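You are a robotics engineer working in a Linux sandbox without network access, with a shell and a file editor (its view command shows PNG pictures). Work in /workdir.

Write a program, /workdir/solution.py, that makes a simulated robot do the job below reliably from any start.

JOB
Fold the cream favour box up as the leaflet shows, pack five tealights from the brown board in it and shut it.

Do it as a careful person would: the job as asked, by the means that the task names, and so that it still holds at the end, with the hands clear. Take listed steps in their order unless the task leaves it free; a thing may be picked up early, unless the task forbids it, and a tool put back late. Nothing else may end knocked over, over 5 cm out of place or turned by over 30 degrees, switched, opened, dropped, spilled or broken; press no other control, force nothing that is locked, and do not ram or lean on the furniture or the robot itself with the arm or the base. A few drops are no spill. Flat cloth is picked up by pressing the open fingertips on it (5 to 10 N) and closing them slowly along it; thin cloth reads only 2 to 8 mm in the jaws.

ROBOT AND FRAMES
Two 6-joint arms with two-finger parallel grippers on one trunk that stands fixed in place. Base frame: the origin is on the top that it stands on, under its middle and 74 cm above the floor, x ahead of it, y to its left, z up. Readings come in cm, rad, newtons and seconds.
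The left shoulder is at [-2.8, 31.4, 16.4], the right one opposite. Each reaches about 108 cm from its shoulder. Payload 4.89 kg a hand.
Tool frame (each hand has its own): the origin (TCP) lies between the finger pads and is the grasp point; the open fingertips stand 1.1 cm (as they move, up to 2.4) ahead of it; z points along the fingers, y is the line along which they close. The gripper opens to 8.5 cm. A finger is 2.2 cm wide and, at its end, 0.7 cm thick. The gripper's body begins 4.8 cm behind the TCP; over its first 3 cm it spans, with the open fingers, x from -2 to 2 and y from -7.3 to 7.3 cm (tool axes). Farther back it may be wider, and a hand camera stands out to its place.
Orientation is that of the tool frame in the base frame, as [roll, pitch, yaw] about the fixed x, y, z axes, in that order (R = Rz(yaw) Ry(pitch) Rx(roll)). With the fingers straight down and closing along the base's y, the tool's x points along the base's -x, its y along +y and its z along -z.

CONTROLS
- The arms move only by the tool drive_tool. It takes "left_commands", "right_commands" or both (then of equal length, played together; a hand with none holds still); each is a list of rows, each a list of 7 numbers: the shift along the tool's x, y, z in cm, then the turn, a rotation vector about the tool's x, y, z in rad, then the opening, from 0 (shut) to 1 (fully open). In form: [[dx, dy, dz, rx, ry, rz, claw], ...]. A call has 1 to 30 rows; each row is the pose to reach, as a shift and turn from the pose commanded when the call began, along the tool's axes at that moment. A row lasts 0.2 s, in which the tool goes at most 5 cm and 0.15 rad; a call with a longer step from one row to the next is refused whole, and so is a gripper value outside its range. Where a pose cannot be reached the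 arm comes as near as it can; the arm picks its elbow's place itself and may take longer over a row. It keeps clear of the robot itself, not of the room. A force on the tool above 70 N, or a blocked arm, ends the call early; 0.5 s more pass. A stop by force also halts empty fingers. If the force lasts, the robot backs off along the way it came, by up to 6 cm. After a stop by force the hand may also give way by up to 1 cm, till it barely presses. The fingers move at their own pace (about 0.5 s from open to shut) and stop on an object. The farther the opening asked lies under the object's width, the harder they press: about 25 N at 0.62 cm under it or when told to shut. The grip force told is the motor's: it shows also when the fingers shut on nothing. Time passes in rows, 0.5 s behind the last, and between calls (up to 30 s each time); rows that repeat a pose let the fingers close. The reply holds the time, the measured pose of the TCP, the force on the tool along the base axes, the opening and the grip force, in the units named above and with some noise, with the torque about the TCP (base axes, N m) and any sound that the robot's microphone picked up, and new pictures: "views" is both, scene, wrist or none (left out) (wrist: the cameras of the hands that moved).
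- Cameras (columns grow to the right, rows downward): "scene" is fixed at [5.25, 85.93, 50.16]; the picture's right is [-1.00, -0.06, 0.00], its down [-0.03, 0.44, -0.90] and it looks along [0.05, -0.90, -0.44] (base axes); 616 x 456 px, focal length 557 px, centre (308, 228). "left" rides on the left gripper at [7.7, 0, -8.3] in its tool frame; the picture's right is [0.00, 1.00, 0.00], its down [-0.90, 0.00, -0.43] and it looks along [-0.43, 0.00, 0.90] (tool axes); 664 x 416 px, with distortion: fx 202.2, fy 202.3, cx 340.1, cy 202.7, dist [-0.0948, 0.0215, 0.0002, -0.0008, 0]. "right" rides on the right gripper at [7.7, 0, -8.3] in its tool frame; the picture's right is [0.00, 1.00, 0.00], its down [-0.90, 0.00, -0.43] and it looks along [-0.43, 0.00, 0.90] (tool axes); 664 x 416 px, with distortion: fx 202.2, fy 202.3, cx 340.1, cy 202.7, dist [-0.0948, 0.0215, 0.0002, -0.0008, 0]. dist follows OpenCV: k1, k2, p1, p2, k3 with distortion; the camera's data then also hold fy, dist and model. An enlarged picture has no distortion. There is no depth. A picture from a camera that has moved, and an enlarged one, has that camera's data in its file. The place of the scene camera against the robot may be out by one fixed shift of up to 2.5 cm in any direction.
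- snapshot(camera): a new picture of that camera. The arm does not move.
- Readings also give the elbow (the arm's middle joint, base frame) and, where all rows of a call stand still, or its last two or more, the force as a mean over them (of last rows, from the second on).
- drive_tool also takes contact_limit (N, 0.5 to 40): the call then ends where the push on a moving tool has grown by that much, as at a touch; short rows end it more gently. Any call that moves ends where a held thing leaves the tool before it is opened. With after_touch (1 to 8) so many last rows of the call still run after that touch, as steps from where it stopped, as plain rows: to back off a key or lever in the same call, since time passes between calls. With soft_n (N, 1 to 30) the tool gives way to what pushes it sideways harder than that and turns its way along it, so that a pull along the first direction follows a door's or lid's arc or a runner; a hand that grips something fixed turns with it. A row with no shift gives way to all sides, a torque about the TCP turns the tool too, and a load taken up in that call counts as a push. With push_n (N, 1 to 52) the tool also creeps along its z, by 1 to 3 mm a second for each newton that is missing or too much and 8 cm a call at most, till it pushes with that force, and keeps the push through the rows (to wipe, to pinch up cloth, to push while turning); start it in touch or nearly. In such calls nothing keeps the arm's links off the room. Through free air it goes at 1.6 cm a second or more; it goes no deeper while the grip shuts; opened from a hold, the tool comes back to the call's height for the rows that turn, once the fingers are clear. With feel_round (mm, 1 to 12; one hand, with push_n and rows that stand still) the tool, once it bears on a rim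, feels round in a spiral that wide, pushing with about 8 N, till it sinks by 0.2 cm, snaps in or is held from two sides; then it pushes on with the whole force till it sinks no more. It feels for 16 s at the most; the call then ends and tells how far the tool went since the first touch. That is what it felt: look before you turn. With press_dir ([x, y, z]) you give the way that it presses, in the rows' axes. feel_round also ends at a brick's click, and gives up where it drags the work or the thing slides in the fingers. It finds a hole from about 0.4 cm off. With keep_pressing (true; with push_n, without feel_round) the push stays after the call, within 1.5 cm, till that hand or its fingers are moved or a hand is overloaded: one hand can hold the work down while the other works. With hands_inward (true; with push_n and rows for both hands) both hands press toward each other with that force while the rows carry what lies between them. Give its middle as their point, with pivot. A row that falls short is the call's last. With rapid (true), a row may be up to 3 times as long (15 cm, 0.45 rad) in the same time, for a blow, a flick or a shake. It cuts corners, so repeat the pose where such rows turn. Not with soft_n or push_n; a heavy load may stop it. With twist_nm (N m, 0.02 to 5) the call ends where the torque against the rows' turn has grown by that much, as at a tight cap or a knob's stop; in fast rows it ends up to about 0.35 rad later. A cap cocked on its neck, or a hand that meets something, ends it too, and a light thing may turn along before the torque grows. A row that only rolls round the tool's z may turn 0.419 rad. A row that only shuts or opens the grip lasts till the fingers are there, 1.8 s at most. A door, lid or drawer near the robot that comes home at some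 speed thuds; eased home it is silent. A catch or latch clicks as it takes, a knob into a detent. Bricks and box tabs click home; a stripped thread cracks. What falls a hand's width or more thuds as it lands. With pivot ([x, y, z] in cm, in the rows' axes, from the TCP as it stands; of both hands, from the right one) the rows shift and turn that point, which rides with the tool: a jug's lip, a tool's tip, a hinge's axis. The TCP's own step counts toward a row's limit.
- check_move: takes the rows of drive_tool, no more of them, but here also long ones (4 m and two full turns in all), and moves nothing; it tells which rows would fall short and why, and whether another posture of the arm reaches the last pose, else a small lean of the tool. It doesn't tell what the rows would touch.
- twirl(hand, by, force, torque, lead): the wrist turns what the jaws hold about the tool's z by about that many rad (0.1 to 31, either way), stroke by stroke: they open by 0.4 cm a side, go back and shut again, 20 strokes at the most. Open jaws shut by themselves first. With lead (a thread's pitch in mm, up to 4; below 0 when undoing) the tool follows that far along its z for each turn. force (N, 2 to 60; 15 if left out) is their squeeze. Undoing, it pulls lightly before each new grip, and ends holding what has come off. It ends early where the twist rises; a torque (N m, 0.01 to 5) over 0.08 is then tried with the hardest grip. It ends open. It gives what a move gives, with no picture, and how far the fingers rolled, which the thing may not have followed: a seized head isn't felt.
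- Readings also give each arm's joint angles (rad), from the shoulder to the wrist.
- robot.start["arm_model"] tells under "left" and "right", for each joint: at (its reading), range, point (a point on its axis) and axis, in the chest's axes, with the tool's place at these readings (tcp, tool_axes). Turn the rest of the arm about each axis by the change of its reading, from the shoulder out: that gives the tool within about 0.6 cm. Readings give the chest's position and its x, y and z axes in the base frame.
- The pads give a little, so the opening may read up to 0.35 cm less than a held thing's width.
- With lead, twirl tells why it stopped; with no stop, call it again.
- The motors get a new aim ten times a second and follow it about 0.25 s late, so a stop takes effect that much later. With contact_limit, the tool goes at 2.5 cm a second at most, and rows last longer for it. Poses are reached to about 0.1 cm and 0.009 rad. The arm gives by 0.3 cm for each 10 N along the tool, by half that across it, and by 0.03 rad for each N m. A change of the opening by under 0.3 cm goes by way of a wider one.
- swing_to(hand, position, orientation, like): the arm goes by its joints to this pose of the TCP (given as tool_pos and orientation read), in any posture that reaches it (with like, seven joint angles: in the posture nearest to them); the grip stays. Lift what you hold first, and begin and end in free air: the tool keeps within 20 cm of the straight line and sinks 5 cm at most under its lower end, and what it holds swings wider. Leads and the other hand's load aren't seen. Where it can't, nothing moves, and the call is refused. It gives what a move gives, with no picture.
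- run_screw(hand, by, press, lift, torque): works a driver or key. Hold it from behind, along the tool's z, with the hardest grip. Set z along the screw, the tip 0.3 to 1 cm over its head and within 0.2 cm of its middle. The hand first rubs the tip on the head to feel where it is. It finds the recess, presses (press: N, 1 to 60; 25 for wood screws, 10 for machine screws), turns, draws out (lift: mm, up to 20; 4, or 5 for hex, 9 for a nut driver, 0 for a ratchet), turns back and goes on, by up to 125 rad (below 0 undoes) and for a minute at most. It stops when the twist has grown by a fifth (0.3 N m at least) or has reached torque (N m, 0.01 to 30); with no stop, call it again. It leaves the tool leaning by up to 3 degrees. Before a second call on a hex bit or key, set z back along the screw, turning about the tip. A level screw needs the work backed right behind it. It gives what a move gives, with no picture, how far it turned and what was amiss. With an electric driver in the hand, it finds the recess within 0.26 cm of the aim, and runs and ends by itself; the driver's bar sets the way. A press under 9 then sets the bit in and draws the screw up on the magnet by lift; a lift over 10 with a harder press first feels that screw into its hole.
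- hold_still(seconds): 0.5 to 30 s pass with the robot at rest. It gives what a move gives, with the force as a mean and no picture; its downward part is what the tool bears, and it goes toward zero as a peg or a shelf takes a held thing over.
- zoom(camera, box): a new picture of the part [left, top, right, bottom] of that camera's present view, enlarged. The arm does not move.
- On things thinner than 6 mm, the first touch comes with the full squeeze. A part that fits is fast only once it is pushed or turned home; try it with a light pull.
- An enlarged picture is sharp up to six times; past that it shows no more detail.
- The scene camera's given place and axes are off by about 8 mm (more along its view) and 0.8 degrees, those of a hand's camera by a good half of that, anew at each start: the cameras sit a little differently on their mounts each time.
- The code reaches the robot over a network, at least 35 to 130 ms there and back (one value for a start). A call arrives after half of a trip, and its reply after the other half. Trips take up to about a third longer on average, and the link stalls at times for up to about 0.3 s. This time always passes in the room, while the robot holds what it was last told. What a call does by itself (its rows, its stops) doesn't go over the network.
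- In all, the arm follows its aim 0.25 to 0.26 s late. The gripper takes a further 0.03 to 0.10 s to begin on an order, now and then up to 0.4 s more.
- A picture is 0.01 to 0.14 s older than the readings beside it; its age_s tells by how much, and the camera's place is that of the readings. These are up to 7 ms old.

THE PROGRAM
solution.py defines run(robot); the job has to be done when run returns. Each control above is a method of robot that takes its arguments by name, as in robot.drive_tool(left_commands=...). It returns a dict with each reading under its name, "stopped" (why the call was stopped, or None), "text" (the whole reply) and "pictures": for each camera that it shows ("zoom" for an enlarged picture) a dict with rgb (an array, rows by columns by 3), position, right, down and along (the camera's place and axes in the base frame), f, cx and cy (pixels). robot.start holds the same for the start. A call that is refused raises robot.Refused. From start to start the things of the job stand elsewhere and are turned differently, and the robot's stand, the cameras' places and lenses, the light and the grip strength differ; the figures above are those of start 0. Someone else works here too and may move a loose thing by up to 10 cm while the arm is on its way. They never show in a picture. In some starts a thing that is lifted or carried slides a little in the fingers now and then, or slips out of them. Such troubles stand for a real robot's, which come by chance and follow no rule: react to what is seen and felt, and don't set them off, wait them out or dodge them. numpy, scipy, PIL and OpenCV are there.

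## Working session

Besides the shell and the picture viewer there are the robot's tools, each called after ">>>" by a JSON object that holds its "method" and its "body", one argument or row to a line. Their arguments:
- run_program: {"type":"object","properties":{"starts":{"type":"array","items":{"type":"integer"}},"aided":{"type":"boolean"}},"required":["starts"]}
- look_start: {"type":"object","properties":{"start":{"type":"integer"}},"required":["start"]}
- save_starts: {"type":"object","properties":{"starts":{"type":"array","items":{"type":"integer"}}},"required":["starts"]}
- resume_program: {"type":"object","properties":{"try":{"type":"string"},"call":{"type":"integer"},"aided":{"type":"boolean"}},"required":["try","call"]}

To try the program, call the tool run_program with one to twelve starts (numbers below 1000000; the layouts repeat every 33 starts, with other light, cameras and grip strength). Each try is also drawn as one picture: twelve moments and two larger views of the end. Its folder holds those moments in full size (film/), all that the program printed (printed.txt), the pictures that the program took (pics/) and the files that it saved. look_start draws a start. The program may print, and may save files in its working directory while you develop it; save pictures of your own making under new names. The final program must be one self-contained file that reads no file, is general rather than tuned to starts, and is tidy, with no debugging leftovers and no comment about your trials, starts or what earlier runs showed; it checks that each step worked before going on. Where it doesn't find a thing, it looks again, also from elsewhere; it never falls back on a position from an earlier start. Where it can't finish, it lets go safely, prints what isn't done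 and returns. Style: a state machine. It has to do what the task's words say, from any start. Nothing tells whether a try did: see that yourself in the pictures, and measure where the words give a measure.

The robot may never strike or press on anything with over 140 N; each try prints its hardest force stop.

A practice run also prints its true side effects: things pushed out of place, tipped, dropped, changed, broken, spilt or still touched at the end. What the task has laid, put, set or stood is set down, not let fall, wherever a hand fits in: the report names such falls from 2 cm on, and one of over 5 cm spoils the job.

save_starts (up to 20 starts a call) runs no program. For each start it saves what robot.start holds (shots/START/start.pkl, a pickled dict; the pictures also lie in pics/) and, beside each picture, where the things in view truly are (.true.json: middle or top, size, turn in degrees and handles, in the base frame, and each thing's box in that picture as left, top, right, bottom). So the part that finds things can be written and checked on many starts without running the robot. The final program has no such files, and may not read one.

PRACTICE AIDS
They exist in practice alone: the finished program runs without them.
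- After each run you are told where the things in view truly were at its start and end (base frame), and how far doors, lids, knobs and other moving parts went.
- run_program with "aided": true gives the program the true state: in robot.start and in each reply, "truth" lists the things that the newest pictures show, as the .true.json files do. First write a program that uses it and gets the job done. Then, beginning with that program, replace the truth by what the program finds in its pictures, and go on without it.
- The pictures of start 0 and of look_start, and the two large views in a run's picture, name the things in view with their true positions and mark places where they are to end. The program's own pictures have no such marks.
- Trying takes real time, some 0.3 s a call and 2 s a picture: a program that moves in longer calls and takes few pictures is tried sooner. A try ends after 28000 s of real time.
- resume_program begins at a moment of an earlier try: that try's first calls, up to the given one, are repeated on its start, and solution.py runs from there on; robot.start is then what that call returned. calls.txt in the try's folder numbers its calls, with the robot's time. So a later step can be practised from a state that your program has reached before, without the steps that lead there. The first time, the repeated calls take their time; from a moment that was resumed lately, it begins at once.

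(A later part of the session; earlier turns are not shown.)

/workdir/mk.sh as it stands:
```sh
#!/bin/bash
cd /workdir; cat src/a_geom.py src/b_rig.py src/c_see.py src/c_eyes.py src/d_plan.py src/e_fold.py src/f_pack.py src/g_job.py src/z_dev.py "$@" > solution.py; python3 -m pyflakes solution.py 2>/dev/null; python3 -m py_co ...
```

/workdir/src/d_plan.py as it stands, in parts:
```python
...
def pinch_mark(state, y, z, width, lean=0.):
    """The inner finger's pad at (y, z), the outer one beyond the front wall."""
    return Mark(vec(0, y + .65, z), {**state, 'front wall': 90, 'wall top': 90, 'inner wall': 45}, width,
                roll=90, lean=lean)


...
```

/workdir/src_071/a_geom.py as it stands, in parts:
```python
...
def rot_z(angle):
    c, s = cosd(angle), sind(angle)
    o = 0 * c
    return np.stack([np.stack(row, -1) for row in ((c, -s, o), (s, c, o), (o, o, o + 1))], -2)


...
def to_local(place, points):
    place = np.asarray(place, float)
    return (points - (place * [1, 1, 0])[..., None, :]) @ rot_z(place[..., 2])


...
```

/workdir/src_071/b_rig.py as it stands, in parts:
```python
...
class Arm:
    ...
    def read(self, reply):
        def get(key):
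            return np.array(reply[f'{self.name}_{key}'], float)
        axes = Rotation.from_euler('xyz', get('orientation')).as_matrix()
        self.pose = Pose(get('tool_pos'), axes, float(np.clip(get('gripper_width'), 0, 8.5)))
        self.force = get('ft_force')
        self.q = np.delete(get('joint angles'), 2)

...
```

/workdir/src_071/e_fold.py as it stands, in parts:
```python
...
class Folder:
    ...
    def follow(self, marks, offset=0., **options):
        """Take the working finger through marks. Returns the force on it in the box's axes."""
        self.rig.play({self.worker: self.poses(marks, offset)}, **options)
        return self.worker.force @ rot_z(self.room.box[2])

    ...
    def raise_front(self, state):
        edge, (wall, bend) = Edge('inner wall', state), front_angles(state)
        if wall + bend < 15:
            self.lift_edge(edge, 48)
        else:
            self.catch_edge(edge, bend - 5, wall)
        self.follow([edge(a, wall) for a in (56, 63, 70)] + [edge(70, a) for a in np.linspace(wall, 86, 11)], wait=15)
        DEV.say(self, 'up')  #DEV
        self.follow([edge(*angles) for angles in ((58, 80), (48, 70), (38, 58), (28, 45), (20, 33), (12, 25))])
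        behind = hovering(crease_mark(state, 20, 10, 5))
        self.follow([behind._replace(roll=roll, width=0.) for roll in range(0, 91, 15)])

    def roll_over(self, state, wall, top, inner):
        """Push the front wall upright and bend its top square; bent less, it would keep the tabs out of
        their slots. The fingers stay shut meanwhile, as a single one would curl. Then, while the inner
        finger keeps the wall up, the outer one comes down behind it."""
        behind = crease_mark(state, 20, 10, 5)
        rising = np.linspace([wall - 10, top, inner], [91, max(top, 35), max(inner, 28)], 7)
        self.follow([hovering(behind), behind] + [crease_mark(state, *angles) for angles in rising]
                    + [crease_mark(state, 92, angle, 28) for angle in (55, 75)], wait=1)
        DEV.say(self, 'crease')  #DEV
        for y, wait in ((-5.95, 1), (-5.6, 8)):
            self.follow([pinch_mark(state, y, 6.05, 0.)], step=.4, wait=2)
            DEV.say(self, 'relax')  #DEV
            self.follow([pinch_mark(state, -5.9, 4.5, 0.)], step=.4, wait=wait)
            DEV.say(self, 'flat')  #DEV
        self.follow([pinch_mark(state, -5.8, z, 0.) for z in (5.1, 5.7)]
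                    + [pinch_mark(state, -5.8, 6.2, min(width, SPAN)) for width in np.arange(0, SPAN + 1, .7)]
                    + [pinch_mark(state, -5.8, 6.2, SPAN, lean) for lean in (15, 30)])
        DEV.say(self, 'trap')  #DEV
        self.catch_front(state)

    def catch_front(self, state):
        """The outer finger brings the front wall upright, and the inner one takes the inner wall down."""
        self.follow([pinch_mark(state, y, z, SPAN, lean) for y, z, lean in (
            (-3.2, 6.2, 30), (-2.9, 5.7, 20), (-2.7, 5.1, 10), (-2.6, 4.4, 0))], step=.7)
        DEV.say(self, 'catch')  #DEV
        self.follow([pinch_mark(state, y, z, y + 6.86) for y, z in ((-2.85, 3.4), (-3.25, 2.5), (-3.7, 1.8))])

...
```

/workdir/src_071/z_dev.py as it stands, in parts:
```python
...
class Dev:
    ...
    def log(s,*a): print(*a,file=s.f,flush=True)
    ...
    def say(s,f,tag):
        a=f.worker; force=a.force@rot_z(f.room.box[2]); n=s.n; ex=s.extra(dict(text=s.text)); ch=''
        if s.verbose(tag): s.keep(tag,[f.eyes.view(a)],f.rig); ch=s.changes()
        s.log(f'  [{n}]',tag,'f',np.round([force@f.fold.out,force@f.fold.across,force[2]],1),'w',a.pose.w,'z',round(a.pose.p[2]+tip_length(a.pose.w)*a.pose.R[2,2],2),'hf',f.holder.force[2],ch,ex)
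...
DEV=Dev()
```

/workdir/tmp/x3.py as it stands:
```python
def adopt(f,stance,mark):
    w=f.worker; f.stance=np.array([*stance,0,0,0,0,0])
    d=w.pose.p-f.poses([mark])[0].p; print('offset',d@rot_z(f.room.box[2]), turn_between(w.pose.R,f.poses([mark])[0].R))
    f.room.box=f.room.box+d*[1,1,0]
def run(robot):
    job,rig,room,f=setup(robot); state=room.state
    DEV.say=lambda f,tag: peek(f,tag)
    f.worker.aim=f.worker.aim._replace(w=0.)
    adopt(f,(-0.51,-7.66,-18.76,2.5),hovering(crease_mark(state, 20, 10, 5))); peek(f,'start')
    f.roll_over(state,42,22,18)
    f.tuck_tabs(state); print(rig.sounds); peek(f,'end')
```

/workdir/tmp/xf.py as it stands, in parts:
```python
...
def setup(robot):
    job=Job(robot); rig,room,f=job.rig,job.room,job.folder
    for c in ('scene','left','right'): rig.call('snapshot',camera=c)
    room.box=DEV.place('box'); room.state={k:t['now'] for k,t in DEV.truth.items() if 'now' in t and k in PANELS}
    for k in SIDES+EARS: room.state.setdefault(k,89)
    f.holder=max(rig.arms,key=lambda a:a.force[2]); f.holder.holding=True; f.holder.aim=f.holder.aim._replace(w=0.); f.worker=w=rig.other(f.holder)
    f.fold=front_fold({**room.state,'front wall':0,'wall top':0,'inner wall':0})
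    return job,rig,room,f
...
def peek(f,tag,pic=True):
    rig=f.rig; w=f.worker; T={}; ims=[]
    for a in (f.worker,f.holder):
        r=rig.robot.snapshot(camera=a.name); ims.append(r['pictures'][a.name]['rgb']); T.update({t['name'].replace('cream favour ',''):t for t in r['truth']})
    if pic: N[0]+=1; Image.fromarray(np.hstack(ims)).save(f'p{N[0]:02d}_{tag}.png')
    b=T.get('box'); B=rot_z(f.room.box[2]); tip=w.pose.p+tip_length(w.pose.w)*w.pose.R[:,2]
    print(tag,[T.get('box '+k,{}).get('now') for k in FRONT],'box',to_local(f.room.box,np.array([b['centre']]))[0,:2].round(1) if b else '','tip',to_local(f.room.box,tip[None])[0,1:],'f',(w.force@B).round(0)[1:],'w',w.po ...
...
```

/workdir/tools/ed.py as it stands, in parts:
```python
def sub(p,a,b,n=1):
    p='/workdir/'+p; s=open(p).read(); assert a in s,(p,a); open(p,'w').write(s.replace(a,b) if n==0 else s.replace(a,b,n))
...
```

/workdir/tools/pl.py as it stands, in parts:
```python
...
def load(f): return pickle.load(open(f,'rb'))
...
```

```bash
cd /workdir; cat src/c_eyes.py; grep -h " flat f" runs/05[0-8]_*/log.txt | cut -c1-130 | head -70
```

```text
# ---------------------------------------------------------------- looking

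class Eyes:
    """Keeps the room up to date from the hands' cameras."""

    def __init__(self, rig):
        self.rig, self.room, self.model = rig, rig.room, BoxModel()
        self.patterns = {'leaflet': leaflet_pattern(), 'board': board_pattern()}
        self.seen_state = {}

    def view(self, arm):
        picture = self.rig.call('snapshot', camera=arm.name)['pictures'][arm.name]
        mast = [(np.insert(np.linspace(a, b, 20), 1, 0, 1), radius) for a, b, radius in MAST]
        return View(picture, arm, [(arm.spheres()[:HAND], RADII[:HAND]), (self.rig.other(arm).spheres(), RADII), *mast])

    def overview(self, roll, x):
        rig = self.rig
        for arm in sorted(rig.arms, key=lambda arm: -arm.side * arm.pose.p[1]):
            rig.travel(arm, Pose(vec(x, -18 * arm.side, 46), rot_z(roll * arm.side) @ frame(-Z, Y), 0.))
        return [self.view(arm) for arm in rig.arms]

    def anywhere(self, pattern, views):
        return pattern.locate(views, [*self.room.table, 0], [TABLE[0], 45, 180], self.rig.rng, 45000)

    def box_places(self, views):
        """Places that fit the card in sight, either way round, each with its score."""
        for state in self.guesses():
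            pattern = self.model.pattern(state)
            found = self.anywhere(pattern, views)
            opposite = np.r_[to_world(found, 2 * pattern.points).mean(0)[:2], found[2] + 180]
            for place in (found, pattern.locate(views, opposite, [8, 8, 30], self.rig.rng, 3000)):
                as_before = 0 if self.room.box is None else 25 * cosd(place[2] - self.room.box[2])
                yield self.model.score(views, place, state) + as_before, place

    def survey(self, x):
        """Find everything from high over the table. Returns the views."""
        room = self.room
        ahead = self.overview(0, x)
        views = ahead + self.overview(90, x)
        room.table = find_table(ahead)
        for name, pattern in self.patterns.items():
            place = self.anywhere(pattern, views)
            DEV.log('  found', name, place, np.round(pattern.agreement(views, place), 2))  #DEV
            share, agreement = pattern.agreement(views, place)
            if share < .15 or agreement < .6:
                raise Trouble(f'the {name} is not in sight')
            setattr(room, name, place)
        room.box = max(self.box_places(views), key=lambda option: option[0])[1]
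        DEV.log('  found box', room.box)  #DEV
        lights = self.lights_near(views, room.table, TABLE[1])
        room.lights = lights[~room.in_box(lights) & (room.table_gap(lights) > -1)]
        return views

    def calibrate(self, views):
        """Two low views of the flat blank by a hand, turned opposite ways, show how its camera really sits."""
        room = self.room
        for arm in self.rig.arms:
            yaws = np.arange(0, 360, 30)
            for _ in range(2):
                pose = self.look_pose([arm], yaws, (22, 28, 34))[1]
                if pose:
                    self.go_look(arm, pose)
                    views = views + [self.view(arm)]
                    yaws = np.degrees(np.arctan2(pose.R[1, 0], pose.R[0, 0])) + np.arange(-60, 61, 30)
        place = self.model.pattern({}).locate(views[-1:], room.box, [3, 3, 8], self.rig.rng)
        room.box = self.model.refine(views, place, {}, {}, (16, 12, 8, 5, 3, 3), self.rig.arms)[0]
        DEV.log('  calibrated', room.box, *[a.camera_error for a in self.rig.arms], np.round([self.model.quality([v], room.box, {}) for v in views], 2))  #DEV
        if min(self.model.quality([view], room.box, {}) for view in views[4:]) < .3:
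            for arm in self.rig.arms:
                arm.camera_error = np.zeros(6)
            raise Trouble('the views of the blank do not agree')

    def target(self):
        return to_world(self.room.box, 3 * Y[None])[0]

    def look_pose(self, arms, yaws, heights):
        """The best arm and pose from which to see the box; the pose is None if there is none."""
        rig, best = self.rig, (0, None, None)
        for arm in arms:
            choices = np.array([(yaw, lean, height) for height in heights for yaw in yaws for lean in (0, -15, 15, -30)])
            yaw, lean, height = choices.T
            R = rot_z(yaw) @ frame(vec(0, sind(lean), -cosd(lean)), Y)
            poses = Pose(self.target() - height[:, None] * R[..., 2] - 3 * R[..., 0], R, 0 * yaw)
            q, usable = inverse(arm.side, poses)
            costs = .06 * (height - heights[0]) + .03 * abs(lean) + .1 * abs(q - arm.q).max(1) + .4 * (arm is not arms[0])
            for i in np.argsort(costs):
                if usable[i] and 3 - costs[i] > best[0]:
                    pose = Pose(poses.p[i], R[i], 0.)
                    best = max(best, (min(rig.path_gap(arm, [pose]), 3) - costs[i], arm, pose), key=lambda option: option[0])
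        return best[1:]

    def go_look(self, arm, pose):
        """Bring a hand to a pose, with the other arm out of its view."""
        rig = self.rig
        idle, spheres = rig.other(arm), rig.spheres_at(arm, [pose])[0]
        sight = np.array(chain(self.target(), pose.p, 5))
        if arm_gap(spheres, idle.spheres()).min() < 5 or gaps(idle.spheres()[ELBOW:], RADII[ELBOW:], sight, 0) < 14:
            rig.park(idle, spheres)
        rig.travel(arm, pose)

    def guesses(self):
        """States that the last piece of work may have left the box in."""
        room = self.room
        yield room.state
        for names, outcomes in ((FRONT, ((0, 0, 0), (20, 10, 40), (48, 52, 20), (48, 52, 60), (85, 70, 75))),
                                (['back wall', 'lid'], ((0, 0), (12, 10), (28, 0), (31, -31), (52, 52), (75, 65), (88, 78)))):
            if room.worked & set(names):
                yield from ({**self.seen_state, **dict(zip(names, angles))} for angles in outcomes)

    def view_box(self, favourite):
        """Measure the box's place and folds from above. Returns the view."""
        rig, room, model = self.rig, self.room, self.model
        for yaws in ((0, 180, 20, -20, 160, 200), (60, 90, 120, 240, 270, 300)):
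            arm, pose = self.look_pose([favourite, rig.other(favourite)], room.box[2] + np.array(yaws), (24, 29, 34))
            if not pose:
                continue
            self.go_look(arm, pose)
            views = [self.view(arm)]
            _, place, state = model.read(views, room.box, list(self.guesses()), room.worked, rig.rng)
            DEV.viewed(self, views, place, state)  #DEV
            if model.quality(views, place, state) > .35:
                if front_closed(state):
                    state.update(LATCHED)
                room.box, room.state, room.worked, self.seen_state = place, state, set(), state
                return views[0]
        raise Trouble('the box is not as expected')

    def confirm_box(self, arms, tolerance):
        """Check from where the hands are that the box has not moved."""
        room, model = self.room, self.model
        views = [self.view(arm) for arm in arms]
        place = model.refine(views, room.box, room.state, {}, (10, 6, 3), firmness=2)[0]
        DEV.confirmed(self, views, place)  #DEV
        moved, room.box = norm((place - room.box) * [1, 1, .2]), place
        if moved > tolerance or model.quality(views, place, room.state) < .3:
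            raise Trouble('the box has moved')

    def confirm_room(self, view):
        for name, pattern in self.patterns.items():
            share, agreement = pattern.agreement([view], getattr(self.room, name))
            DEV.log('  still', name, round(share, 2), round(agreement, 2))  #DEV
            if share > .4 and agreement < .4:
                raise Trouble(f'the {name} has moved')

    def lights_near(self, views, middle, half):
        """The middles of the tealights near a point, on the board or beside it."""
        lights = []
        for point in find_lights(views, middle, half, BOARD[2] + WAX_LEVEL):
            on_board = (abs(to_local(self.room.board, point[None])[0, :2]) < BOARD[:2]).all()
            lights += [point] if on_board else list(find_lights(views, point, 4, WAX_LEVEL)[:1])
        return np.reshape(lights, (-1, 3)) + (LIGHT_HEIGHT / 2 - WAX_LEVEL) * Z

    def find_light(self, arm, expected, tolerance):
        """Where a tealight is, seen from close by."""
        lights = self.lights_near([self.view(arm)], expected, 6)
        DEV.lit(expected, lights)  #DEV
        lights = lights[norm(lights - expected) < tolerance]
        if not len(lights):
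            raise Trouble('a tealight has moved')
        return lights[0]

    def packed_lights(self, view):
        """The tealights in the box, in its frame."""
        lights = find_lights([view], self.room.box, 13, CARD + WAX_LEVEL)
        return to_local(self.room.box, lights[self.room.in_box(lights)])[:, :2]
  [229] flat f [ 5.1 -1.5 25.9] w 0.03 z 5.79 hf 35.5 wall top=92.6 left front ear=90.8 right side=89.5 
  [232] flat f [-1.9 -3.  21.2] w 0.03 z 5.69 hf 34.4 wall top=96.6 
  [213] flat f [ 0.1  7.8 33.8] w 0.02 z 5.88 hf 29.9 wall top=96.8 front wall=88.9 
  [216] flat f [-5.3  6.4 33.3] w 0.02 z 5.84 hf 30.4 inner wall=10.3 front wall=87.3 
  [227] flat f [-0.9 -1.4 19.4] w 0.0 z 5.75 hf 36.9 wall top=95.3 
  [230] flat f [ 0.2 -1.1 17.7] w 0.0 z 5.76 hf 37.3 wall top=97.0 front wall=87.3 
  [251] flat f [-1.2 -2.2 20.6] w 0.01 z 5.76 hf 36.3 wall top=96.4 inner wall=12.5 
  [254] flat f [ 0.1 -3.3 20.6] w 0.01 z 5.69 hf 37.3 inner wall=14.3 front wall=87.5 
  [230] flat f [-0.5  7.6 35. ] w 0.01 z 5.8 hf 26.8 wall top=96.6 inner wall=8.0 left side=90.0 
  [233] flat f [-1.4  7.  34.4] w 0.01 z 5.77 hf 26.3 inner wall=10.1 
  [224] flat f [ 3.1  2.8 29.9] w 0.01 z 5.87 hf 30.9 wall top=90.1 
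  [227] flat f [-1.4  5.6 27.2] w 0.01 z 5.8 hf 31.0 wall top=96.9 front wall=87.7 
  [230] flat f [-1.5 -5.7 19.5] w 0.01 z 5.64 hf 32.0 wall top=96.2 inner wall=14.7 left side=90.0 
  [233] flat f [-0.7 -5.1 19.1] w 0.01 z 5.67 hf 32.3 wall top=91.4 front wall=83.1 
  [245] flat f [ 1.1 -3.6 24.6] w 0.0 z 5.76 hf 38.1 wall top=96.6 inner wall=6.3 front wall=88.9 left front ear=89.6 
  [248] flat f [-3.2 -4.5 21.7] w 0.0 z 5.75 hf 36.8 front wall=86.3 left side=90.1 
  [231] flat f [ 2.5 -1.7 31.3] w 0.0 z 6.29 hf 33.2 inner wall=5.7 wall top=49.9 
  [234] flat f [ 0.4 -0.6 31. ] w 0.0 z 6.24 hf 33.2 wall top=54.8 left front ear=93.6 right front ear=100.2 
  [286] flat f [-0.8  0.1 32.2] w 0.01 z 6.4 hf 37.4 wall top=55.1 inner wall=43.4 right side=83.2 front wall=87.1 right front ear
  [289] flat f [-6.6 -0.5 26.7] w 0.01 z 6.02 hf 37.4 wall top=72.2 inner wall=46.0 right side=88.1 front wall=83.2 right front ea
  [351] flat f [-5.  -1.9 25.3] w 0.01 z 5.92 hf 33.2 inner wall=69.2 wall top=50.6 front wall=59.2 right front ear=88.1 
  [354] flat f [-7.8 -3.6 25.6] w 0.01 z 5.98 hf 33.3 front wall=52.7 
  [401] flat f [-5.1 -2.  22.9] w 0.0 z 5.96 hf 35.4 inner wall=27.0 front wall=66.5 
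  [404] flat f [-8.6 -2.  25.2] w 0.0 z 5.96 hf 35.1 inner wall=31.0 wall top=82.5 front wall=62.7 
  [226] flat f [-2.6  3.9 21.7] w 0.0 z 5.56 hf 33.8 wall top=96.4 inner wall=26.5 right front ear=91.6 left front ear=91.1 right 
  [229] flat f [ 0.7  1.4 21.3] w 0.0 z 5.6 hf 34.0 wall top=83.7 inner wall=30.1 front wall=81.3 right front ear=89.1 left front 
  [203] flat f [-1.1 -3.8 21.6] w 0.01 z 5.68 hf 39.3 wall top=93.7 inner wall=33.0 front wall=88.9 left front ear=89.5 right fron
  [206] flat f [-4.7 -6.3 18.6] w 0.01 z 5.69 hf 39.1 wall top=77.4 inner wall=37.3 front wall=77.7 
  [216] flat f [ 5.3 -7.  32.4] w 0.0 z 6.01 hf 37.0 wall top=81.3 inner wall=14.8 
  [219] flat f [-0.2 -0.1 23.3] w 0.0 z 5.77 hf 36.8 wall top=96.8 front wall=87.9 right front ear=89.5 left front ear=89.5 
  [240] flat f [ 1.1 -2.9 24.9] w 0.01 z 5.51 hf 32.2 wall top=96.7 left front ear=89.8 right front ear=90.0 
  [243] flat f [-1.7 -6.6 22.5] w 0.01 z 5.47 hf 32.4 front wall=87.3 right side=90.1 
  [225] flat f [ 0.5 -0.5 26.7] w 0.01 z 5.9 hf 29.6 wall top=91.2 front wall=88.3 
  [228] flat f [-2.  -1.5 24.6] w 0.01 z 5.86 hf 29.8 wall top=95.2 front wall=84.4 
  [221] flat f [-0.5 -3.6 20.3] w 0.0 z 5.59 hf 36.0 wall top=96.4 left side=90.0 
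  [224] flat f [-2.1 -0.8 22. ] w 0.0 z 5.66 hf 36.5 wall top=94.4 inner wall=10.8 front wall=85.9 
  [220] flat f [-1.6  6.5 26.2] w 0.0 z 5.73 hf 29.8 wall top=96.7 front wall=88.2 left side=90.0 
  [223] flat f [-3.7  2.8 23.6] w 0.0 z 5.71 hf 29.5 wall top=94.6 inner wall=12.2 front wall=86.3 
  [217] flat f [-1.  -2.7 17.2] w 0.02 z 5.81 hf 34.8 wall top=96.3 front wall=87.3 right side=89.9 
  [220] flat f [-4.7 -2.8 18.4] w 0.02 z 5.81 hf 34.4 front wall=85.5 
  [224] flat f [ 2.7 -4.9 27.2] w 0.0 z 5.8 hf 36.1 wall top=96.5 right side=90.0 
  [227] flat f [-1.1 -5.5 24. ] w 0.0 z 5.75 hf 35.5 front wall=88.0 
  [230] flat f [ 3.4  9.7 39.8] w 0.03 z 5.93 hf 28.5 wall top=94.6 inner wall=8.4 front wall=83.0 
  [233] flat f [-5.7  8.8 38.7] w 0.03 z 5.88 hf 27.7 front wall=85.8 
  [281] flat f [-1.5  6.6 33.2] w 0.0 z 5.84 hf 32.4 wall top=97.3 inner wall=9.4 
  [284] flat f [-4.6  4.9 28.7] w 0.0 z 5.68 hf 32.8 inner wall=17.8 front wall=87.9 
  [212] flat f [-1.6 -1.1 22.7] w 0.0 z 5.95 hf 33.6 wall top=93.3 right side=89.6 
  [215] flat f [-1.9 -0.  22.3] w 0.0 z 5.88 hf 34.4 wall top=96.5 inner wall=8.0 front wall=88.0 left side=90.0 
  [209] flat f [-0.8  5.  27. ] w 0.0 z 5.97 hf 29.2 wall top=88.2 
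  [212] flat f [ 0.8  4.9 22.5] w 0.0 z 5.93 hf 29.9 wall top=95.2 inner wall=6.5 front wall=85.3 right side=89.9 
  [208] flat f [-2.3 -3.5 20.8] w 0.01 z 5.53 hf 38.5 wall top=96.5 
  [211] flat f [-2.9 -5.8 18.4] w 0.01 z 5.53 hf 37.6 wall top=94.5 front wall=85.7 
```

```bash
cd /workdir; awk '/^class BoxModel/,0' src/c_see.py; grep -n "TIP_CORNERS =\|STIFFNESS =" src/*.py; grep -n "wall top\|'inner wall'\|'front wall'" src/a_geom.py
```

```text
class BoxModel:
    """The box's edges and faces, and how they fit some views."""

    def __init__(self):
        self.names = list(PANELS)
        self.borders = np.zeros((len(PANELS), max(len(panel.outline) for panel in PANELS.values()), 3))
        rows = []
        for i, panel in enumerate(PANELS.values()):
            corners = vec(*np.array(panel.outline).T, 0)
            for j, (a, b) in enumerate(zip(corners, np.roll(corners, -1, 0))):
                direction, n = unit(b - a), int(norm(b - a) / 1.1 + .3)
                out = cross(direction, Z) * np.sign(cross(direction, Z) @ (a - corners.mean(0)))
                self.borders[i, j] = *out[:2], -out @ a
                rows += [(i, a + (b - a) * (k + .5) / n, direction, out) for k in range(n)]
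        self.owner, self.point, self.direction, self.out = map(np.array, zip(*rows))
        beyond = self.inside(self.point + .1 * self.out)
        self.hinge = np.where(beyond.any(0), np.maximum(beyond.argmax(0), self.owner), 0)
        self.fill = np.r_[grid(np.arange(-13.2, 14, 2.4), np.arange(-17.3, 28.5, 2.27), CARD / 2)]
        covered = self.inside(self.fill, .3)
        self.fill, self.fill_owner = self.fill[covered.any(0)], covered.argmax(0)[covered.any(0)]

    def inside(self, points, margin=0.):
        """For each panel, which of these points of the blank (or of its own list) lie in it."""
        return (points[..., :2] @ np.swapaxes(self.borders[..., :2], 1, 2) + self.borders[:, None, :, 2]
                + margin * norm(self.borders[:, None, :, :2]) <= 0).all(-1)

    def frames(self, place, state):
        """Each panel's turn and shift from the blank into the world."""
        frames = {None: (rot_z(place[2]), place * [1, 1, 0])}
        for name, panel in PANELS.items():
            (R, t), hinge = frames[panel.parent], panel.hinge + CARD / 2 * Z
            turn = R @ rot(vec(panel.out[1], -panel.out[0], 0), state[name]) if state.get(name) else R
            frames[name] = turn, t + (R - turn) @ hinge
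        return map(np.array, zip(*list(frames.values())[1:]))

    def pattern(self, state):
        R, t = self.frames(np.zeros(3), state)
        return Pattern('cream', thinned(apply(R[self.fill_owner], self.fill) + t[self.fill_owner]))

    def edges(self, view, place, state, reach):
        """The edge points in sight: their panels, their places on the blank, and what edge_strength finds."""
        R, t = self.frames(place, state)
        eyes = apply(np.swapaxes(R, 1, 2), view.origin() - t) - CARD / 2 * Z
        toward = unit(eyes[self.owner] - self.point)
        face, bend = np.sign(toward[:, 2:]), np.array([state.get(name, 0) for name in self.names])[self.hinge]
        lines = np.where(self.hinge > 0, abs(bend) < 15, (toward * self.out).sum(-1) > .25)
        local = self.point + CARD / 2 * (Z + face * (Z * ((self.hinge > 0) | ~lines)[:, None]
                                                     - self.out * np.clip(bend / 90, -1, 1)[:, None]))
        world = apply(R[self.owner], local) + t[self.owner]
        rays = (world - view.origin()) @ R
        share = -eyes[:, 2:] / np.where(abs(rays[..., 2]) < 1e-6, 1e-6, rays[..., 2])
        blocked = self.inside(eyes[:, None] + share[..., None] * rays) & (share > 0) & ((1 - share) * norm(rays) > .1)
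        blocked[self.owner, np.arange(len(world))] = False
        rows = ~blocked.any(0)
        *found, seen = view.edge_strength(world[rows], apply(R[self.owner], self.direction)[rows], lines[rows], reach)
        return [part[seen] for part in (self.owner[rows], self.hinge[rows], local[rows], *found)]

    def support(self, views, place, state):
        """Per panel, the evidence for this shape and the most that its edges in sight could give."""
        evidence, most = np.zeros((2, len(PANELS)))
        R, t = self.frames(place, state)
        for view in views:
            owner, hinge, _, _, _, strength = self.edges(view, place, state, 2)
            weight = np.where(hinge > 0, .25, 1)
            np.add.at(evidence, owner, weight * (np.minimum((strength * [.6, .9, 1, .9, .6]).max(1), .9) - .4))
            np.add.at(most, owner, weight * .5)
            cream = view.colour('cream', apply(R[self.fill_owner], self.fill) + t[self.fill_owner])
            np.add.at(evidence, self.fill_owner, np.minimum(cream, 0) * .7)
        return evidence, most

    def score(self, views, place, state):
        """The evidence for a shape, and how well its outline holds the card in sight."""
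        R, t = self.frames(place, state)
        total = self.support(views, place, state)[0].sum()
        for view in views:
            outline = np.int32(view.pixels(apply(R[self.owner], self.point) + t[self.owner]).round())
            covered = np.zeros_like(view.layers['cream'])
            for i in range(len(PANELS)):
                cv2.fillPoly(covered, [outline[self.owner == i]], 1)
            pixel_area = (view.origin()[2] / view.picture['f']) ** 2
            total += .3 * pixel_area * (covered * (view.layers['cream'] - .3 * view.layers['seen'])).sum()
        return total

    def quality(self, views, place, state):
        """How much better the edges fit here than a little beside: about 0.7 if right and 0.1 if wrong."""
        evidence, most = np.sum(self.support(views, place, state), 1)
        beside = [self.support(views, place + step, state)[0].sum() for step in grid([-.5, .5], [-.5, .5])]
        return (evidence - np.mean(beside) + 3) / (most + 5)

    def refine(self, views, place, state, spreads, reaches=(10, 6, 3), arms=(), firmness=.5):
        """Fit the place, the panels' angles within their spreads, and these arms' cameras to the edges."""
        names = list(spreads)
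        start = np.r_[place, [state.get(name, 0) for name in names], np.zeros(6 * len(arms))]
        spread = np.r_[np.array([1, 1, 4]) / firmness, list(spreads.values()), ([.4] * 3 + [.5] * 3) * len(arms)]
        values = np.r_[start[:3 + len(names)], *(arm.camera_error for arm in arms)]

        def unpack(values):
            for arm, error in zip(arms, values[3 + len(names):].reshape(-1, 6)):
                arm.camera_error = error
            return values[:3], {**state, **dict(zip(names, values[3:]))}

        def misses(values):
            R, t = self.frames(*unpack(values))
            return np.concatenate([((view.pixels(apply(R[owner], local) + t[owner]) - at) * across).sum(-1)
                                   for view, owner, local, at, across in matches])

        for reach in reaches:
            matches, weights = [], []
            for view in views:
                owner, hinge, local, at, across, strength = self.edges(view, *unpack(values), reach)
                steps = np.arange(-reach, reach + 1)
                peak = (np.sqrt(strength) * np.exp(-.5 * (steps / reach) ** 2)).argmax(1)
                around = strength ** 2 * (abs(steps - steps[peak, None]) <= 2) + 1e-9
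                at = at + across * (around @ steps / around.sum(1))[:, None]
                matches.append((view, owner, local, at, across / norm(across)[:, None] ** 2))
                weights.append(np.clip(strength[np.arange(len(at)), peak] - .15, 0, .8) * np.where(hinge > 0, .3, 1))
            miss = misses(values)
            slopes = np.array([(misses(values + .01 * step) - miss) / .01 for step in np.eye(len(values))]).T
            change = 0 * values
            for scale in (reach, reach / 2, max(reach / 4, 1), 1):
                weight = .5 * np.concatenate(weights) / (1 + ((miss + slopes @ change) / scale) ** 2) ** 2
                change = -np.linalg.solve(slopes.T * weight @ slopes + np.diag(spread ** -2),
                                          slopes.T * weight @ miss + (values - start) / spread ** 2)
            values = values + change
        return unpack(values)

    def fit(self, views, place, state, worked):
        """The evidence, place and state that result from a guess. Panels that do not fit are tried at all angles."""
        fixed = LATCHED if LATCHED.items() <= state.items() else {}

        def refine(place, state, reaches):
            spreads = {name: 15 if name in worked else 3 for name in state if abs(state[name]) > 4 and name not in fixed}
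            return self.refine(views, place, {name: state[name] for name in [*spreads, *fixed]}, spreads, reaches)

        guess = state
        place, state = refine(place, state, (12, 7, 4))
        for _ in range(2):
            evidence, most = self.support(views, place, state)
            doubtful = [name for name, got, could in zip(PANELS, evidence, most)
                        if name in {*worked, *state} - {*fixed} and got < could * (.5 if name in worked else .1) - 1]
            before = state
            for name in doubtful:
                trials = [state] + [{**state, name: angle} for angle in range(-45 * ('ear' in name), 136, 5)]
                values = [self.score(views, place, trial) for trial in trials]
                values[0] += 1 if name in worked else 3
                state = trials[np.argmax(values)]
            if state is before:
                break
            place, state = refine(place, state, (6, 3))
        surprise = sum(min(abs(state.get(name, 0) - guess.get(name, 0)) / 10, 2) for name in PANELS)
        return self.score(views, place, state) - surprise, place, state

    def read(self, views, place, states, worked, rng):
        """The best fit from some guessed states, starting at a place and at wherever the card shows."""
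        starts = []
        for state in states:
            for start in (place, self.pattern(state).locate(views, place, [16, 16, 45], rng)):
                start = self.refine(views, start, state, {}, (12, 6))[0]
                starts.append((self.score(views, start, state), start, state))
        starts.sort(key=lambda start: -start[0])
        distinct = [start for i, start in enumerate(starts) if not any(
            start[2] is other[2] and norm(start[1] - other[1]) < .5 for other in starts[:i])]
        return max((self.fit(views, start, state, worked) for _, start, state in distinct[:3]), key=lambda fit: fit[0])


src/a_geom.py:156:TIP_CORNERS = np.array([[x, y, 0] for x in (1.1, -1.1) for y in (.65, -.65)])
src/a_geom.py:157:STIFFNESS = 30  # N per cm
272:    'front wall': Panel('base', -6.69 * Y, -Y, 5.29, rect(-8.66, 8.66, -11.98, -6.69)),
273:    'wall top': Panel('front wall', -11.98 * Y, -Y, .68, rect(-8.3, 8.3, -12.66, -11.98)),
274:    'inner wall': Panel('wall top', -12.66 * Y, -Y, 5.24, rect(-8.05, 8.05, -17.9, -12.66)),
288:FRONT = ['front wall', 'wall top', 'inner wall']
312:    return state.get('front wall', 0), state.get('wall top', 0) + state.get('inner wall', 0)
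```

```bash
cd /workdir; cat > tmp/slip.py <<'P'
import pickle,glob,re,numpy as np
for d in sorted(glob.glob('runs/05[0-8]_*')):
    try: log=open(d+'/log.txt').read()
    except: continue
    flats=re.findall(r'(relax|flat|trap) f \[([^\]]*)\] w \S+ z (\S+) hf \S+ (.*)',log)
    out=[]
    for p in sorted(glob.glob(d+'/v*.pkl')):
        try: v=pickle.load(open(p,'rb'))
        except Exception as e: continue
        if v['tag'] in('up','flat') and len(out)<3:
            t=v['truth']['box']; a=np.radians(v['box'][2]); B=np.array([[np.cos(a),-np.sin(a)],[np.sin(a),np.cos(a)]])
            e=(np.array(t['centre'][:2])-v['box'][:2])@B
            name=list(v['pictures'])[0]; P,R,w=v['poses'][name=='right']; tip=((P+2.4*R[:,2])[:2]-np.array(t['centre'][:2]))@B
            out.append(f"{v['tag']} slip {e[1]:.2f}"+(f" tip {tip[1]:.2f} "+'/'.join(f"{v['truth'][k]['now']:.0f}" for k in('front wall','wall top','inner wall')) if v['tag']=='flat' else ''))
    if out: print(d[5:],' | '.join(out), '| relax2', flats[2][1].split()[0] if len(flats)>2 else '')
P
timeout 500 python3 tmp/slip.py
```

```text
050_start330 up slip -0.06 | flat slip -0.06 tip -5.61 90/93/11 | flat slip -0.06 tip -5.47 89/97/12 | relax2 1.8
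050_start331 up slip 0.04 | flat slip 0.02 tip -5.83 89/97/8 | flat slip 0.02 tip -5.76 87/97/10 | relax2 1.4
050_start334 up slip 0.16 | flat slip 0.07 tip -5.75 90/95/9 | flat slip 0.07 tip -5.78 87/97/9 | relax2 1.3
050_start336 up slip 0.04 | flat slip 0.04 tip -5.70 90/96/12 | flat slip 0.04 tip -5.63 88/97/14 | relax2 1.8
050_start346 up slip 0.21 | flat slip 0.21 tip -5.90 90/97/8 | flat slip 0.21 tip -5.76 89/97/10 | relax2 1.1
050_start349 up slip 0.19 | flat slip 0.19 tip -5.92 90/90/10 | flat slip 0.19 tip -5.94 88/97/10 | relax2 0.4
050_start352 up slip 0.03 | flat slip 0.03 tip -5.84 89/96/15 | flat slip -0.02 tip -5.76 83/91/16 | relax2 0.6
050_start357 up slip -0.05 | flat slip -0.05 tip -5.90 89/97/6 | flat slip -0.12 tip -5.77 86/96/6 | relax2 0.2
050_start358 up slip 0.21 | flat slip 0.14 tip -6.25 90/50/6 | flat slip 0.28 tip -6.33 91/55/5 | relax2 7.2
050_start359 up slip -0.11 | flat slip -0.11 tip -5.83 90/96/26 | flat slip -0.11 tip -5.75 81/84/30 | relax2 1.
050_start360 up slip 0.10 | flat slip 0.03 tip -5.77 89/94/33 | flat slip 0.03 tip -5.68 78/77/37 | relax2 0.3
053_start339 up slip 0.17 | flat slip 0.16 tip -5.92 91/81/15 | flat slip 0.16 tip -5.83 88/97/16 | relax2 1.5
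053_start352 up slip 0.23 | flat slip 0.23 tip -5.74 90/97/8 | flat slip 0.23 tip -5.71 87/97/10 | relax2 0.7
053_start358 up slip 0.33 | flat slip 0.33 tip -6.39 88/91/6 | flat slip 0.33 tip -6.29 84/95/6 | relax2 0.7
053_start366 up slip 0.18 | flat slip 0.18 tip -5.81 90/96/11 | flat slip 0.18 tip -5.89 86/94/11 | relax2 1.1
053_start368 up slip -0.14 | flat slip -0.14 tip -5.63 88/97/10 | flat slip -0.14 tip -5.56 86/95/12 | relax2 1.3
053_start371 up slip -0.15 | flat slip -0.15 tip -5.90 87/96/8 | flat slip -0.15 tip -5.86 86/95/8 | relax2 0.9
053_start373 up slip 0.15 | flat slip 0.15 tip -5.65 90/96/11 | flat slip 0.15 tip -5.63 88/97/13 | relax2 1.7
053_start375 up slip 0.15 | flat slip 0.15 tip -6.17 83/95/8 | flat slip 0.15 tip -5.88 86/95/9 | relax2 1.1
053_start376 up slip -0.14 | flat slip -0.24 tip -5.60 90/97/9 | flat slip -0.24 tip -5.48 88/98/18 | relax2 0.5
053_start378 up slip 0.12 | flat slip 0.09 tip -5.92 90/93/8 | flat slip 0.09 tip -5.93 88/96/8 | relax2 1.6
053_start383 up slip 0.39 | flat slip 0.39 tip -6.17 90/88/7 | flat slip 0.39 tip -6.30 85/95/6 | relax2 1.
053_start386 up slip 0.09 | flat slip 0.09 tip -5.67 90/96/9 | flat slip 0.06 tip -5.69 86/94/10 | relax2 0.9
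```

```bash
cd /workdir; python3 - <<'P'
exec(open('tools/ed.py').read())
cut_a='''        for y, wait in ((-5.95, 1), (-5.6, 8)):
            self.follow([pinch_mark(state, y, 6.05, 0.)], step=.4, wait=2)
            DEV.say(self, 'relax')  #DEV
            self.follow([pinch_mark(state, -5.9, 4.5, 0.)], step=.4, wait=wait)
            DEV.say(self, 'flat')  #DEV
'''
sub('src/e_fold.py',cut_a,'''        self.square_top(state)
''')
sub('src/e_fold.py','''    def catch_front(self, state):''','''    def square_top(self, state):
        """Press the wall's top flat. If it stays steep and pushes the fingers back, they lack leverage:
        the box has slid away from them, so they press again farther in."""
        def press(y, z, wait):
            return self.follow([pinch_mark(state, y, z, 0.)], step=.4, wait=wait) @ self.fold.out

        press(-5.95, 6.05, 2)
        for _ in range(2):
            press(-5.85, 4.5, 1)
            DEV.say(self, 'flat')  #DEV
            push = press(-5.6, 6.05, 2)
            DEV.say(self, 'relax')  #DEV
            if push < 3.3:
                break
            press(-5.6, 7.6, 0)
            self.room.box = self.room.box + rot_z(self.room.box[2]) @ (.6 * Y)
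            press(-5.85, 7.6, 0)
        press(-5.85, 4.5, 8)
        DEV.say(self, 'flat')  #DEV

    def catch_front(self, state):''')
sub('src/e_fold.py','''        self.follow([behind._replace(roll=roll, width=0.) for roll in range(0, 91, 15)])
''','''        self.follow([behind._replace(roll=roll, width=0.) for roll in range(0, 91, 15)], wait=1)
        self.worker.aim = self.worker.pose._replace(w=0.)
''')
P
./mk.sh tmp/xf.py tmp/x3.py
```

```text
(no output)
```

>>> {"method": "resume_program", "body": {
  "try": "071_start2021",
  "call": 212,
  "aided": true
}}

```text
start 2021: the program ran to its end; ended at 539 s after 77 calls; force stops 0; side effects: favour is still touched; picture: runs/076_start2021/film.png
truly, at the start (base frame, cm): cream favour box middle [9.5, 24.8, 0.2], turned -178.0 degrees; tealight middle [12.3, -27.8, 1.9], turned -33.0 degrees; cream favour box inside top [9.5, 24.7, 0.3], turned -178.0 degrees; tealight middle [16.7, -19.7, 1.9], turned 1.0 degrees; tealight middle [12.1, -11.8, 1.9], turned 18.0 degrees; tealight middle [21.3, -27.6, 1.9], turned -16.0 degrees; tealight middle [21.1, -11.6, 1.9], turned 35.0 degrees; box leaflet middle [41.9, 22.4, 13.3], turned -86.0 degrees; cream favour box left lid wing middle [20.4, 6.8, 0.2], turned to 0.0 degrees (shut 90.0, open 0.0)
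truly, at the end (base frame, cm): cream favour box middle [11.3, 15.0, 0.2], turned 133.0 degrees; cream favour box inside top [11.2, 14.9, 0.3], turned 133.0 degrees; tealight middle [12.1, -11.8, 1.9], turned 18.0 degrees; tealight middle [21.1, -11.6, 1.9], turned 35.0 degrees; cream favour box right back ear middle [2.7, 14.8, 2.8], turned to 86.6 degrees (shut 90.0, open 0.0); cream favour box right side middle [5.4, 21.3, 2.8], turned to 90.0 degrees (shut 90.0, open 0.0); cream favour box back wall middle [4.5, 8.7, 0.2], turned to 0.0 degrees (shut 90.0, open 0.0); cream favour box wall top middle [15.9, 19.4, 5.5], turned to 87.8 degrees (shut 90.0, open 0.0); cream favour box inner wall middle [15.7, 19.1, 2.9], turned to 91.4 degrees (shut 90.0, open 0.0); cream favour box left back ear middle [10.5, 6.4, 2.8], turned to 85.6 degrees (shut 90.0, open 0.0); cream favour box front wall middle [16.2, 19.6, 2.8], turned to 89.5 degrees (shut 90.0, open 0.0); cream favour box left front ear middle [19.9, 15.2, 2.8], turned to 89.6 degrees (shut 90.0, open 0.0); cream favour box left side middle [17.3, 8.7, 2.8], turned to 90.0 degrees (shut 90.0, open 0.0); cream favour box lid middle [-1.9, 2.6, 0.2], turned to -0.0 degrees (shut 90.0, open 0.0); cream favour box right lid wing middle [-9.1, 9.8, 0.2], turned to 0.2 degrees (shut 90.0, open 0.0); cream favour box left lid wing middle [4.9, -5.0, 0.2], turned to 0.0 degrees (shut 90.0, open 0.0)
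truly, parts that move: cream favour box left lid wing turns from 90 (shut) to 0 (open) degrees: 0 at the start, 0 to 0 on the way, 0 at the end; cream favour box right back ear turns from 90 (shut) to 0 (open) degrees: 86.6 at the start, 86.6 to 86.6 on the way, 86.6 at the end; cream favour box inner wall turns from 90 (shut) to 0 (open) degrees: 3.6 at the start, 3.6 to 110.1 on the way, 91.4 at the end; cream favour box right side turns from 90 (shut) to 0 (open) degrees: 88.9 at the start, 88.6 to 90 on the way, 90 at the end; cream favour box back wall turns from 90 (shut) to 0 (open) degrees: 0.2 at the start, 0 to 0.6 on the way, 0 at the end; cream favour box wall top turns from 90 (shut) to 0 (open) degrees: 20.6 at the start, 20.6 to 98 on the way, 87.8 at the end; cream favour box right front ear turns from 90 (shut) to 0 (open) degrees: 89 at the start, 89 to 103 on the way, 89.6 at the end; cream favour box left back ear turns from 90 (shut) to 0 (open) degrees: 85.7 at the start, 85.6 to 85.7 on the way, 85.6 at the end
offset [ 0.48 -0.54  0.14] [0.   0.   0.01]
start [47.4, 20.6, 3.6] box [-0.5  0.5] tip [-13.55   9.5 ] f [ 0. -0.] w 0.01 0.0
crease [90.5, 44.8, 5.1] box [-0.5  0.5] tip [-5.97  6.33] f [-4. 10.] w 0.01 0.0
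flat [90.5, 53.3, 4.1] box [-0.5  0.5] tip [-6.12  6.01] f [-5. 26.] w 0.01 0.0
relax [90.9, 41.7, 4.0] box [-0.6  0.8] tip [-5.67  6.56] f [-4.  1.] w 0.01 0.0
flat [88.5, 92.5, 5.2] box [-0.5  0.1] tip [-6.05  5.87] f [ 1. 21.] w 0.01 0.0
relax [90.5, 63.7, 5.1] box [-0.5  0.1] tip [-5.67  6.48] f [-1.  2.] w 0.01 0.0
flat [85.2, 95.7, 5.1] box [-0.6  0. ] tip [-5.97  5.82] f [ 4. 20.] w 0.01 0.0
trap [80.4, 80.2, 6.2] box [-0.6  0. ] tip [-7.51  5.33] f [-0.  3.] w 4.23 4.2
catch [90.2, 96.3, 10.7] box [-0.6  0. ] tip [-4.71  4.75] f [0. 3.] w 4.23 4.2
low [90.4, 97.9, 59.0] box [-0.6  0. ] tip [-5.59  1.87] f [-0.  4.] w 2.56 2.66
shut [90.0, 71.2, 108.9] box [-0.6 -0.1] tip [-6.4   2.06] f [-0.  5.] w 0.91 0.0
down [89.9, 71.8, 108.3] box [-0.6 -0.1] tip [-6.42  2.05] f [ 8. 18.] w 0.91 0.65
loose [89.8, 69.6, 108.6] box [-0.6 -0.1] tip [-6.47  1.48] f [0. 1.] w 2.74 2.7
home [89.7, 70.0, 108.1] box [-0.6 -0.1] tip [-6.35  6.08] f [ 5. 28.] w 0.0 0.0
low [89.8, 69.7, 108.3] box [-0.6 -0.1] tip [-5.64  1.74] f [ 0. -0.] w 2.68 2.66
shut [90.0, 70.0, 110.1] box [-0.6  0.1] tip [-6.3   1.87] f [4. 1.] w 0.98 0.0
down [89.8, 74.8, 105.4] box [-0.6  0.1] tip [-6.33  1.67] f [ 5. 13.] w 0.9 0.65
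loose [89.7, 76.0, 103.0] box [-0.6  0.1] tip [-6.32  1.54] f [ 0. -0.] w 2.64 2.7
home [89.4, 87.2, 91.9] box [-0.6  0.1] tip [-6.28  5.89] f [ 8. 28.] w 0.0 0.0
heard: click, click
end [89.5, 87.8, 91.4] box [-0.6  0.1] tip [-4.98 11.13] f [-1. -0.] w 0.0 0.0
```

```bash
cd /workdir; sed -i 's/if push < 3.3:/if push < 2.8:/' src/e_fold.py; python3 - <<'P'
from PIL import Image
fs=[('276_right',(200,30,420,250)),('286_right',(270,30,570,330)),('327_right',(200,10,420,230)),('338_right',(250,20,550,320)),('357_right',(200,40,420,260)),('387_right',(200,30,420,250))]
m=Image.new('RGB',(450*3,450*2))
for i,(f,b) in enumerate(fs): m.paste(Image.open(f'runs/071_start2021/pics/{f}.png').crop(b).resize((450,450),Image.LANCZOS),((i%3)*450,(i//3)*450))
m.save('tmp/m1.png')
P
cat > tmp/x4.py <<'P'
def run(robot):
    job,rig,room,f=setup(robot); state=room.state
    print({k:round(v) for k,v in state.items()}); peek(f,'start')
    w=f.worker; print('R',rot_z(room.box[2]).T@w.pose.R, to_local(room.box,w.pose.p[None]))
P
./mk.sh tmp/xf.py tmp/x4.py
```

```text
(no output)
```

View /workdir/tmp/m1.png

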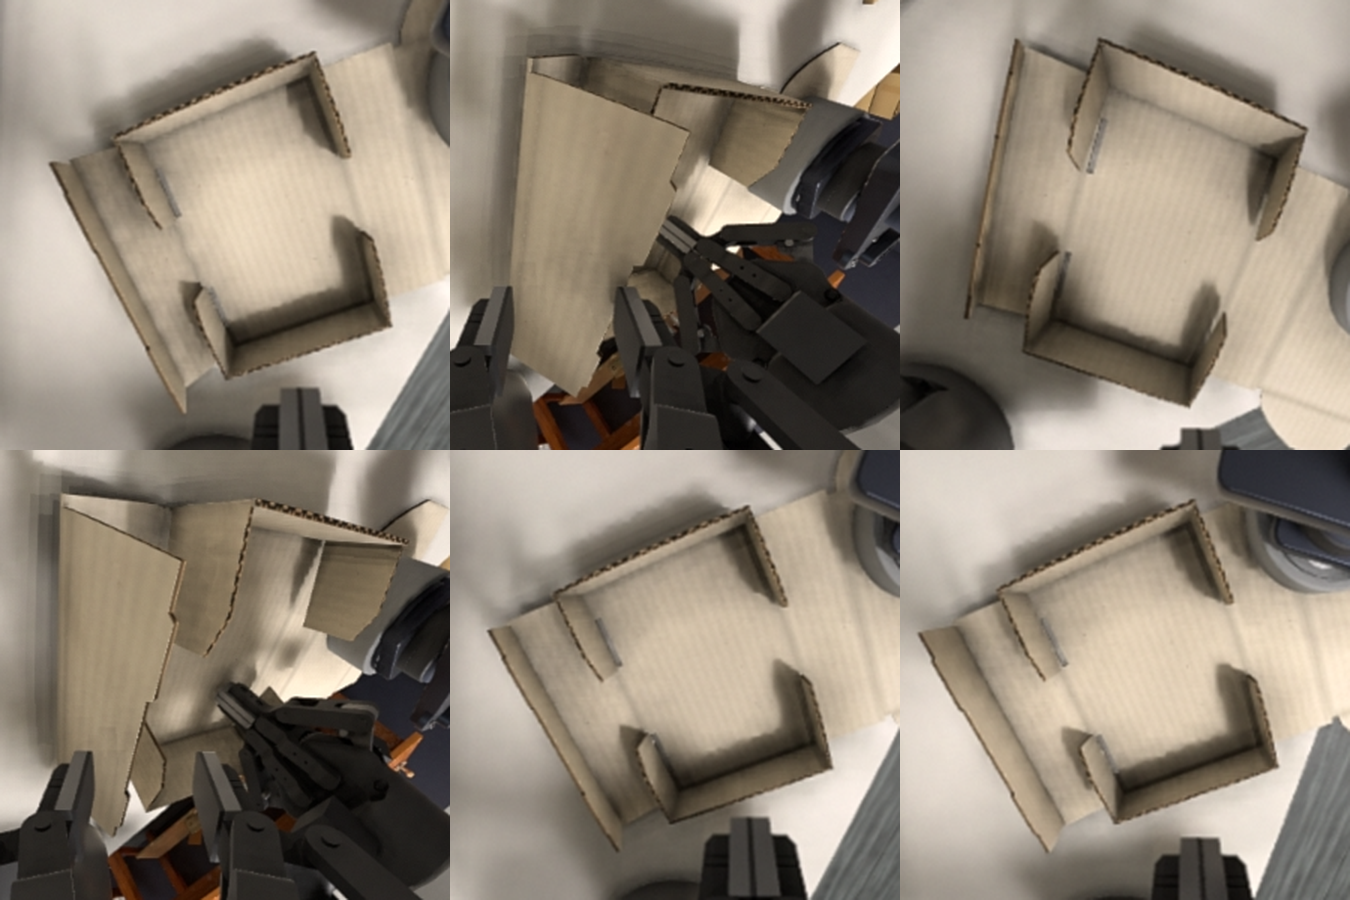

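>>> {"method": "resume_program", "body": {
  "try": "071_start2021",
  "call": 245,
  "aided": true
}}

```text
start 2021: the program ran to its end; ended at 561 s after 5 calls; force stops 0; side effects: favour is still touched; favour inner is still touched; picture: runs/077_start2021/film.png
truly, at the start (base frame, cm): cream favour box middle [9.5, 24.8, 0.2], turned -178.0 degrees; tealight middle [12.3, -27.8, 1.9], turned -33.0 degrees; cream favour box inside top [9.5, 24.7, 0.3], turned -178.0 degrees; tealight middle [16.7, -19.7, 1.9], turned 1.0 degrees; tealight middle [12.1, -11.8, 1.9], turned 18.0 degrees; tealight middle [21.3, -27.6, 1.9], turned -16.0 degrees; tealight middle [21.1, -11.6, 1.9], turned 35.0 degrees; box leaflet middle [41.9, 22.4, 13.3], turned -86.0 degrees; cream favour box left lid wing middle [20.4, 6.8, 0.2], turned to 0.0 degrees (shut 90.0, open 0.0)
truly, at the end (base frame, cm): cream favour box middle [11.2, 15.1, 0.1], turned 132.0 degrees; tealight middle [12.3, -27.8, 1.9], turned -33.0 degrees; cream favour box inside top [11.0, 15.0, 0.3], turned 132.0 degrees; tealight middle [12.1, -11.8, 1.9], turned 18.0 degrees; tealight middle [21.3, -27.6, 1.9], turned -16.0 degrees; tealight middle [21.1, -11.6, 1.9], turned 35.0 degrees; cream favour box right back ear middle [2.5, 15.0, 2.8], turned to 86.6 degrees (shut 90.0, open 0.0); cream favour box inner wall middle [18.1, 21.3, 6.4], turned to 7.3 degrees (shut 90.0, open 0.0); cream favour box wall top middle [19.1, 22.2, 3.8], turned to 73.7 degrees (shut 90.0, open 0.0); cream favour box back wall middle [4.2, 8.9, 0.1], turned to 0.2 degrees (shut 90.0, open 0.0); cream favour box right side middle [5.4, 21.5, 2.8], turned to 89.7 degrees (shut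 90.0, open 0.0); cream favour box front wall middle [17.7, 20.9, 1.8], turned to 38.2 degrees (shut 90.0, open 0.0); cream favour box left back ear middle [10.1, 6.4, 2.8], turned to 85.7 degrees (shut 90.0, open 0.0); cream favour box left front ear middle [19.7, 15.0, 2.8], turned to 89.3 degrees (shut 90.0, open 0.0); cream favour box right front ear middle [12.1, 23.6, 2.8], turned to 88.9 degrees (shut 90.0, open 0.0); cream favour box left side middle [16.9, 8.6, 2.8], turned to 89.7 degrees (shut 90.0, open 0.0)
truly, parts that move: cream favour box left lid wing turns from 90 (shut) to 0 (open) degrees: 0 at the start, 0 to 0 on the way, 0 at the end; cream favour box right back ear turns from 90 (shut) to 0 (open) degrees: 86.6 at the start, 86.6 to 86.6 on the way, 86.6 at the end; cream favour box inner wall turns from 90 (shut) to 0 (open) degrees: 3.6 at the start, 3.6 to 11.2 on the way, 7.3 at the end; cream favour box right side turns from 90 (shut) to 0 (open) degrees: 88.9 at the start, 88.5 to 89.7 on the way, 89.7 at the end; cream favour box back wall turns from 90 (shut) to 0 (open) degrees: 0.2 at the start, 0 to 0.3 on the way, 0.2 at the end; cream favour box wall top turns from 90 (shut) to 0 (open) degrees: 20.6 at the start, 20.6 to 95.5 on the way, 73.7 at the end; cream favour box right front ear turns from 90 (shut) to 0 (open) degrees: 89 at the start, 88.9 to 102.8 on the way, 88.9 at the end; cream favour box left back ear turns from 90 (shut) to 0 (open) degrees: 85.7 at the start, 85.7 to 85.7 on the way, 85.7 at the end
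{'right back ear': 87, 'inner wall': 7, 'wall top': 74, 'back wall': 0, 'right side': 90, 'front wall': 38, 'left back ear': 86, 'left front ear': 89, 'right front ear': 89, 'left side': 90, 'lid': 0, 'right wing': 0}
start [38.2, 73.7, 7.3] box [0. 0.] tip [-10.28   7.7 ] f [-0.  2.] w 4.19 4.19
R [[-0.96 -0.14  0.25]
 [ 0.    0.87  0.49]
 [-0.29  0.47 -0.84]] [[ -1.28 -11.36   9.56]]
```

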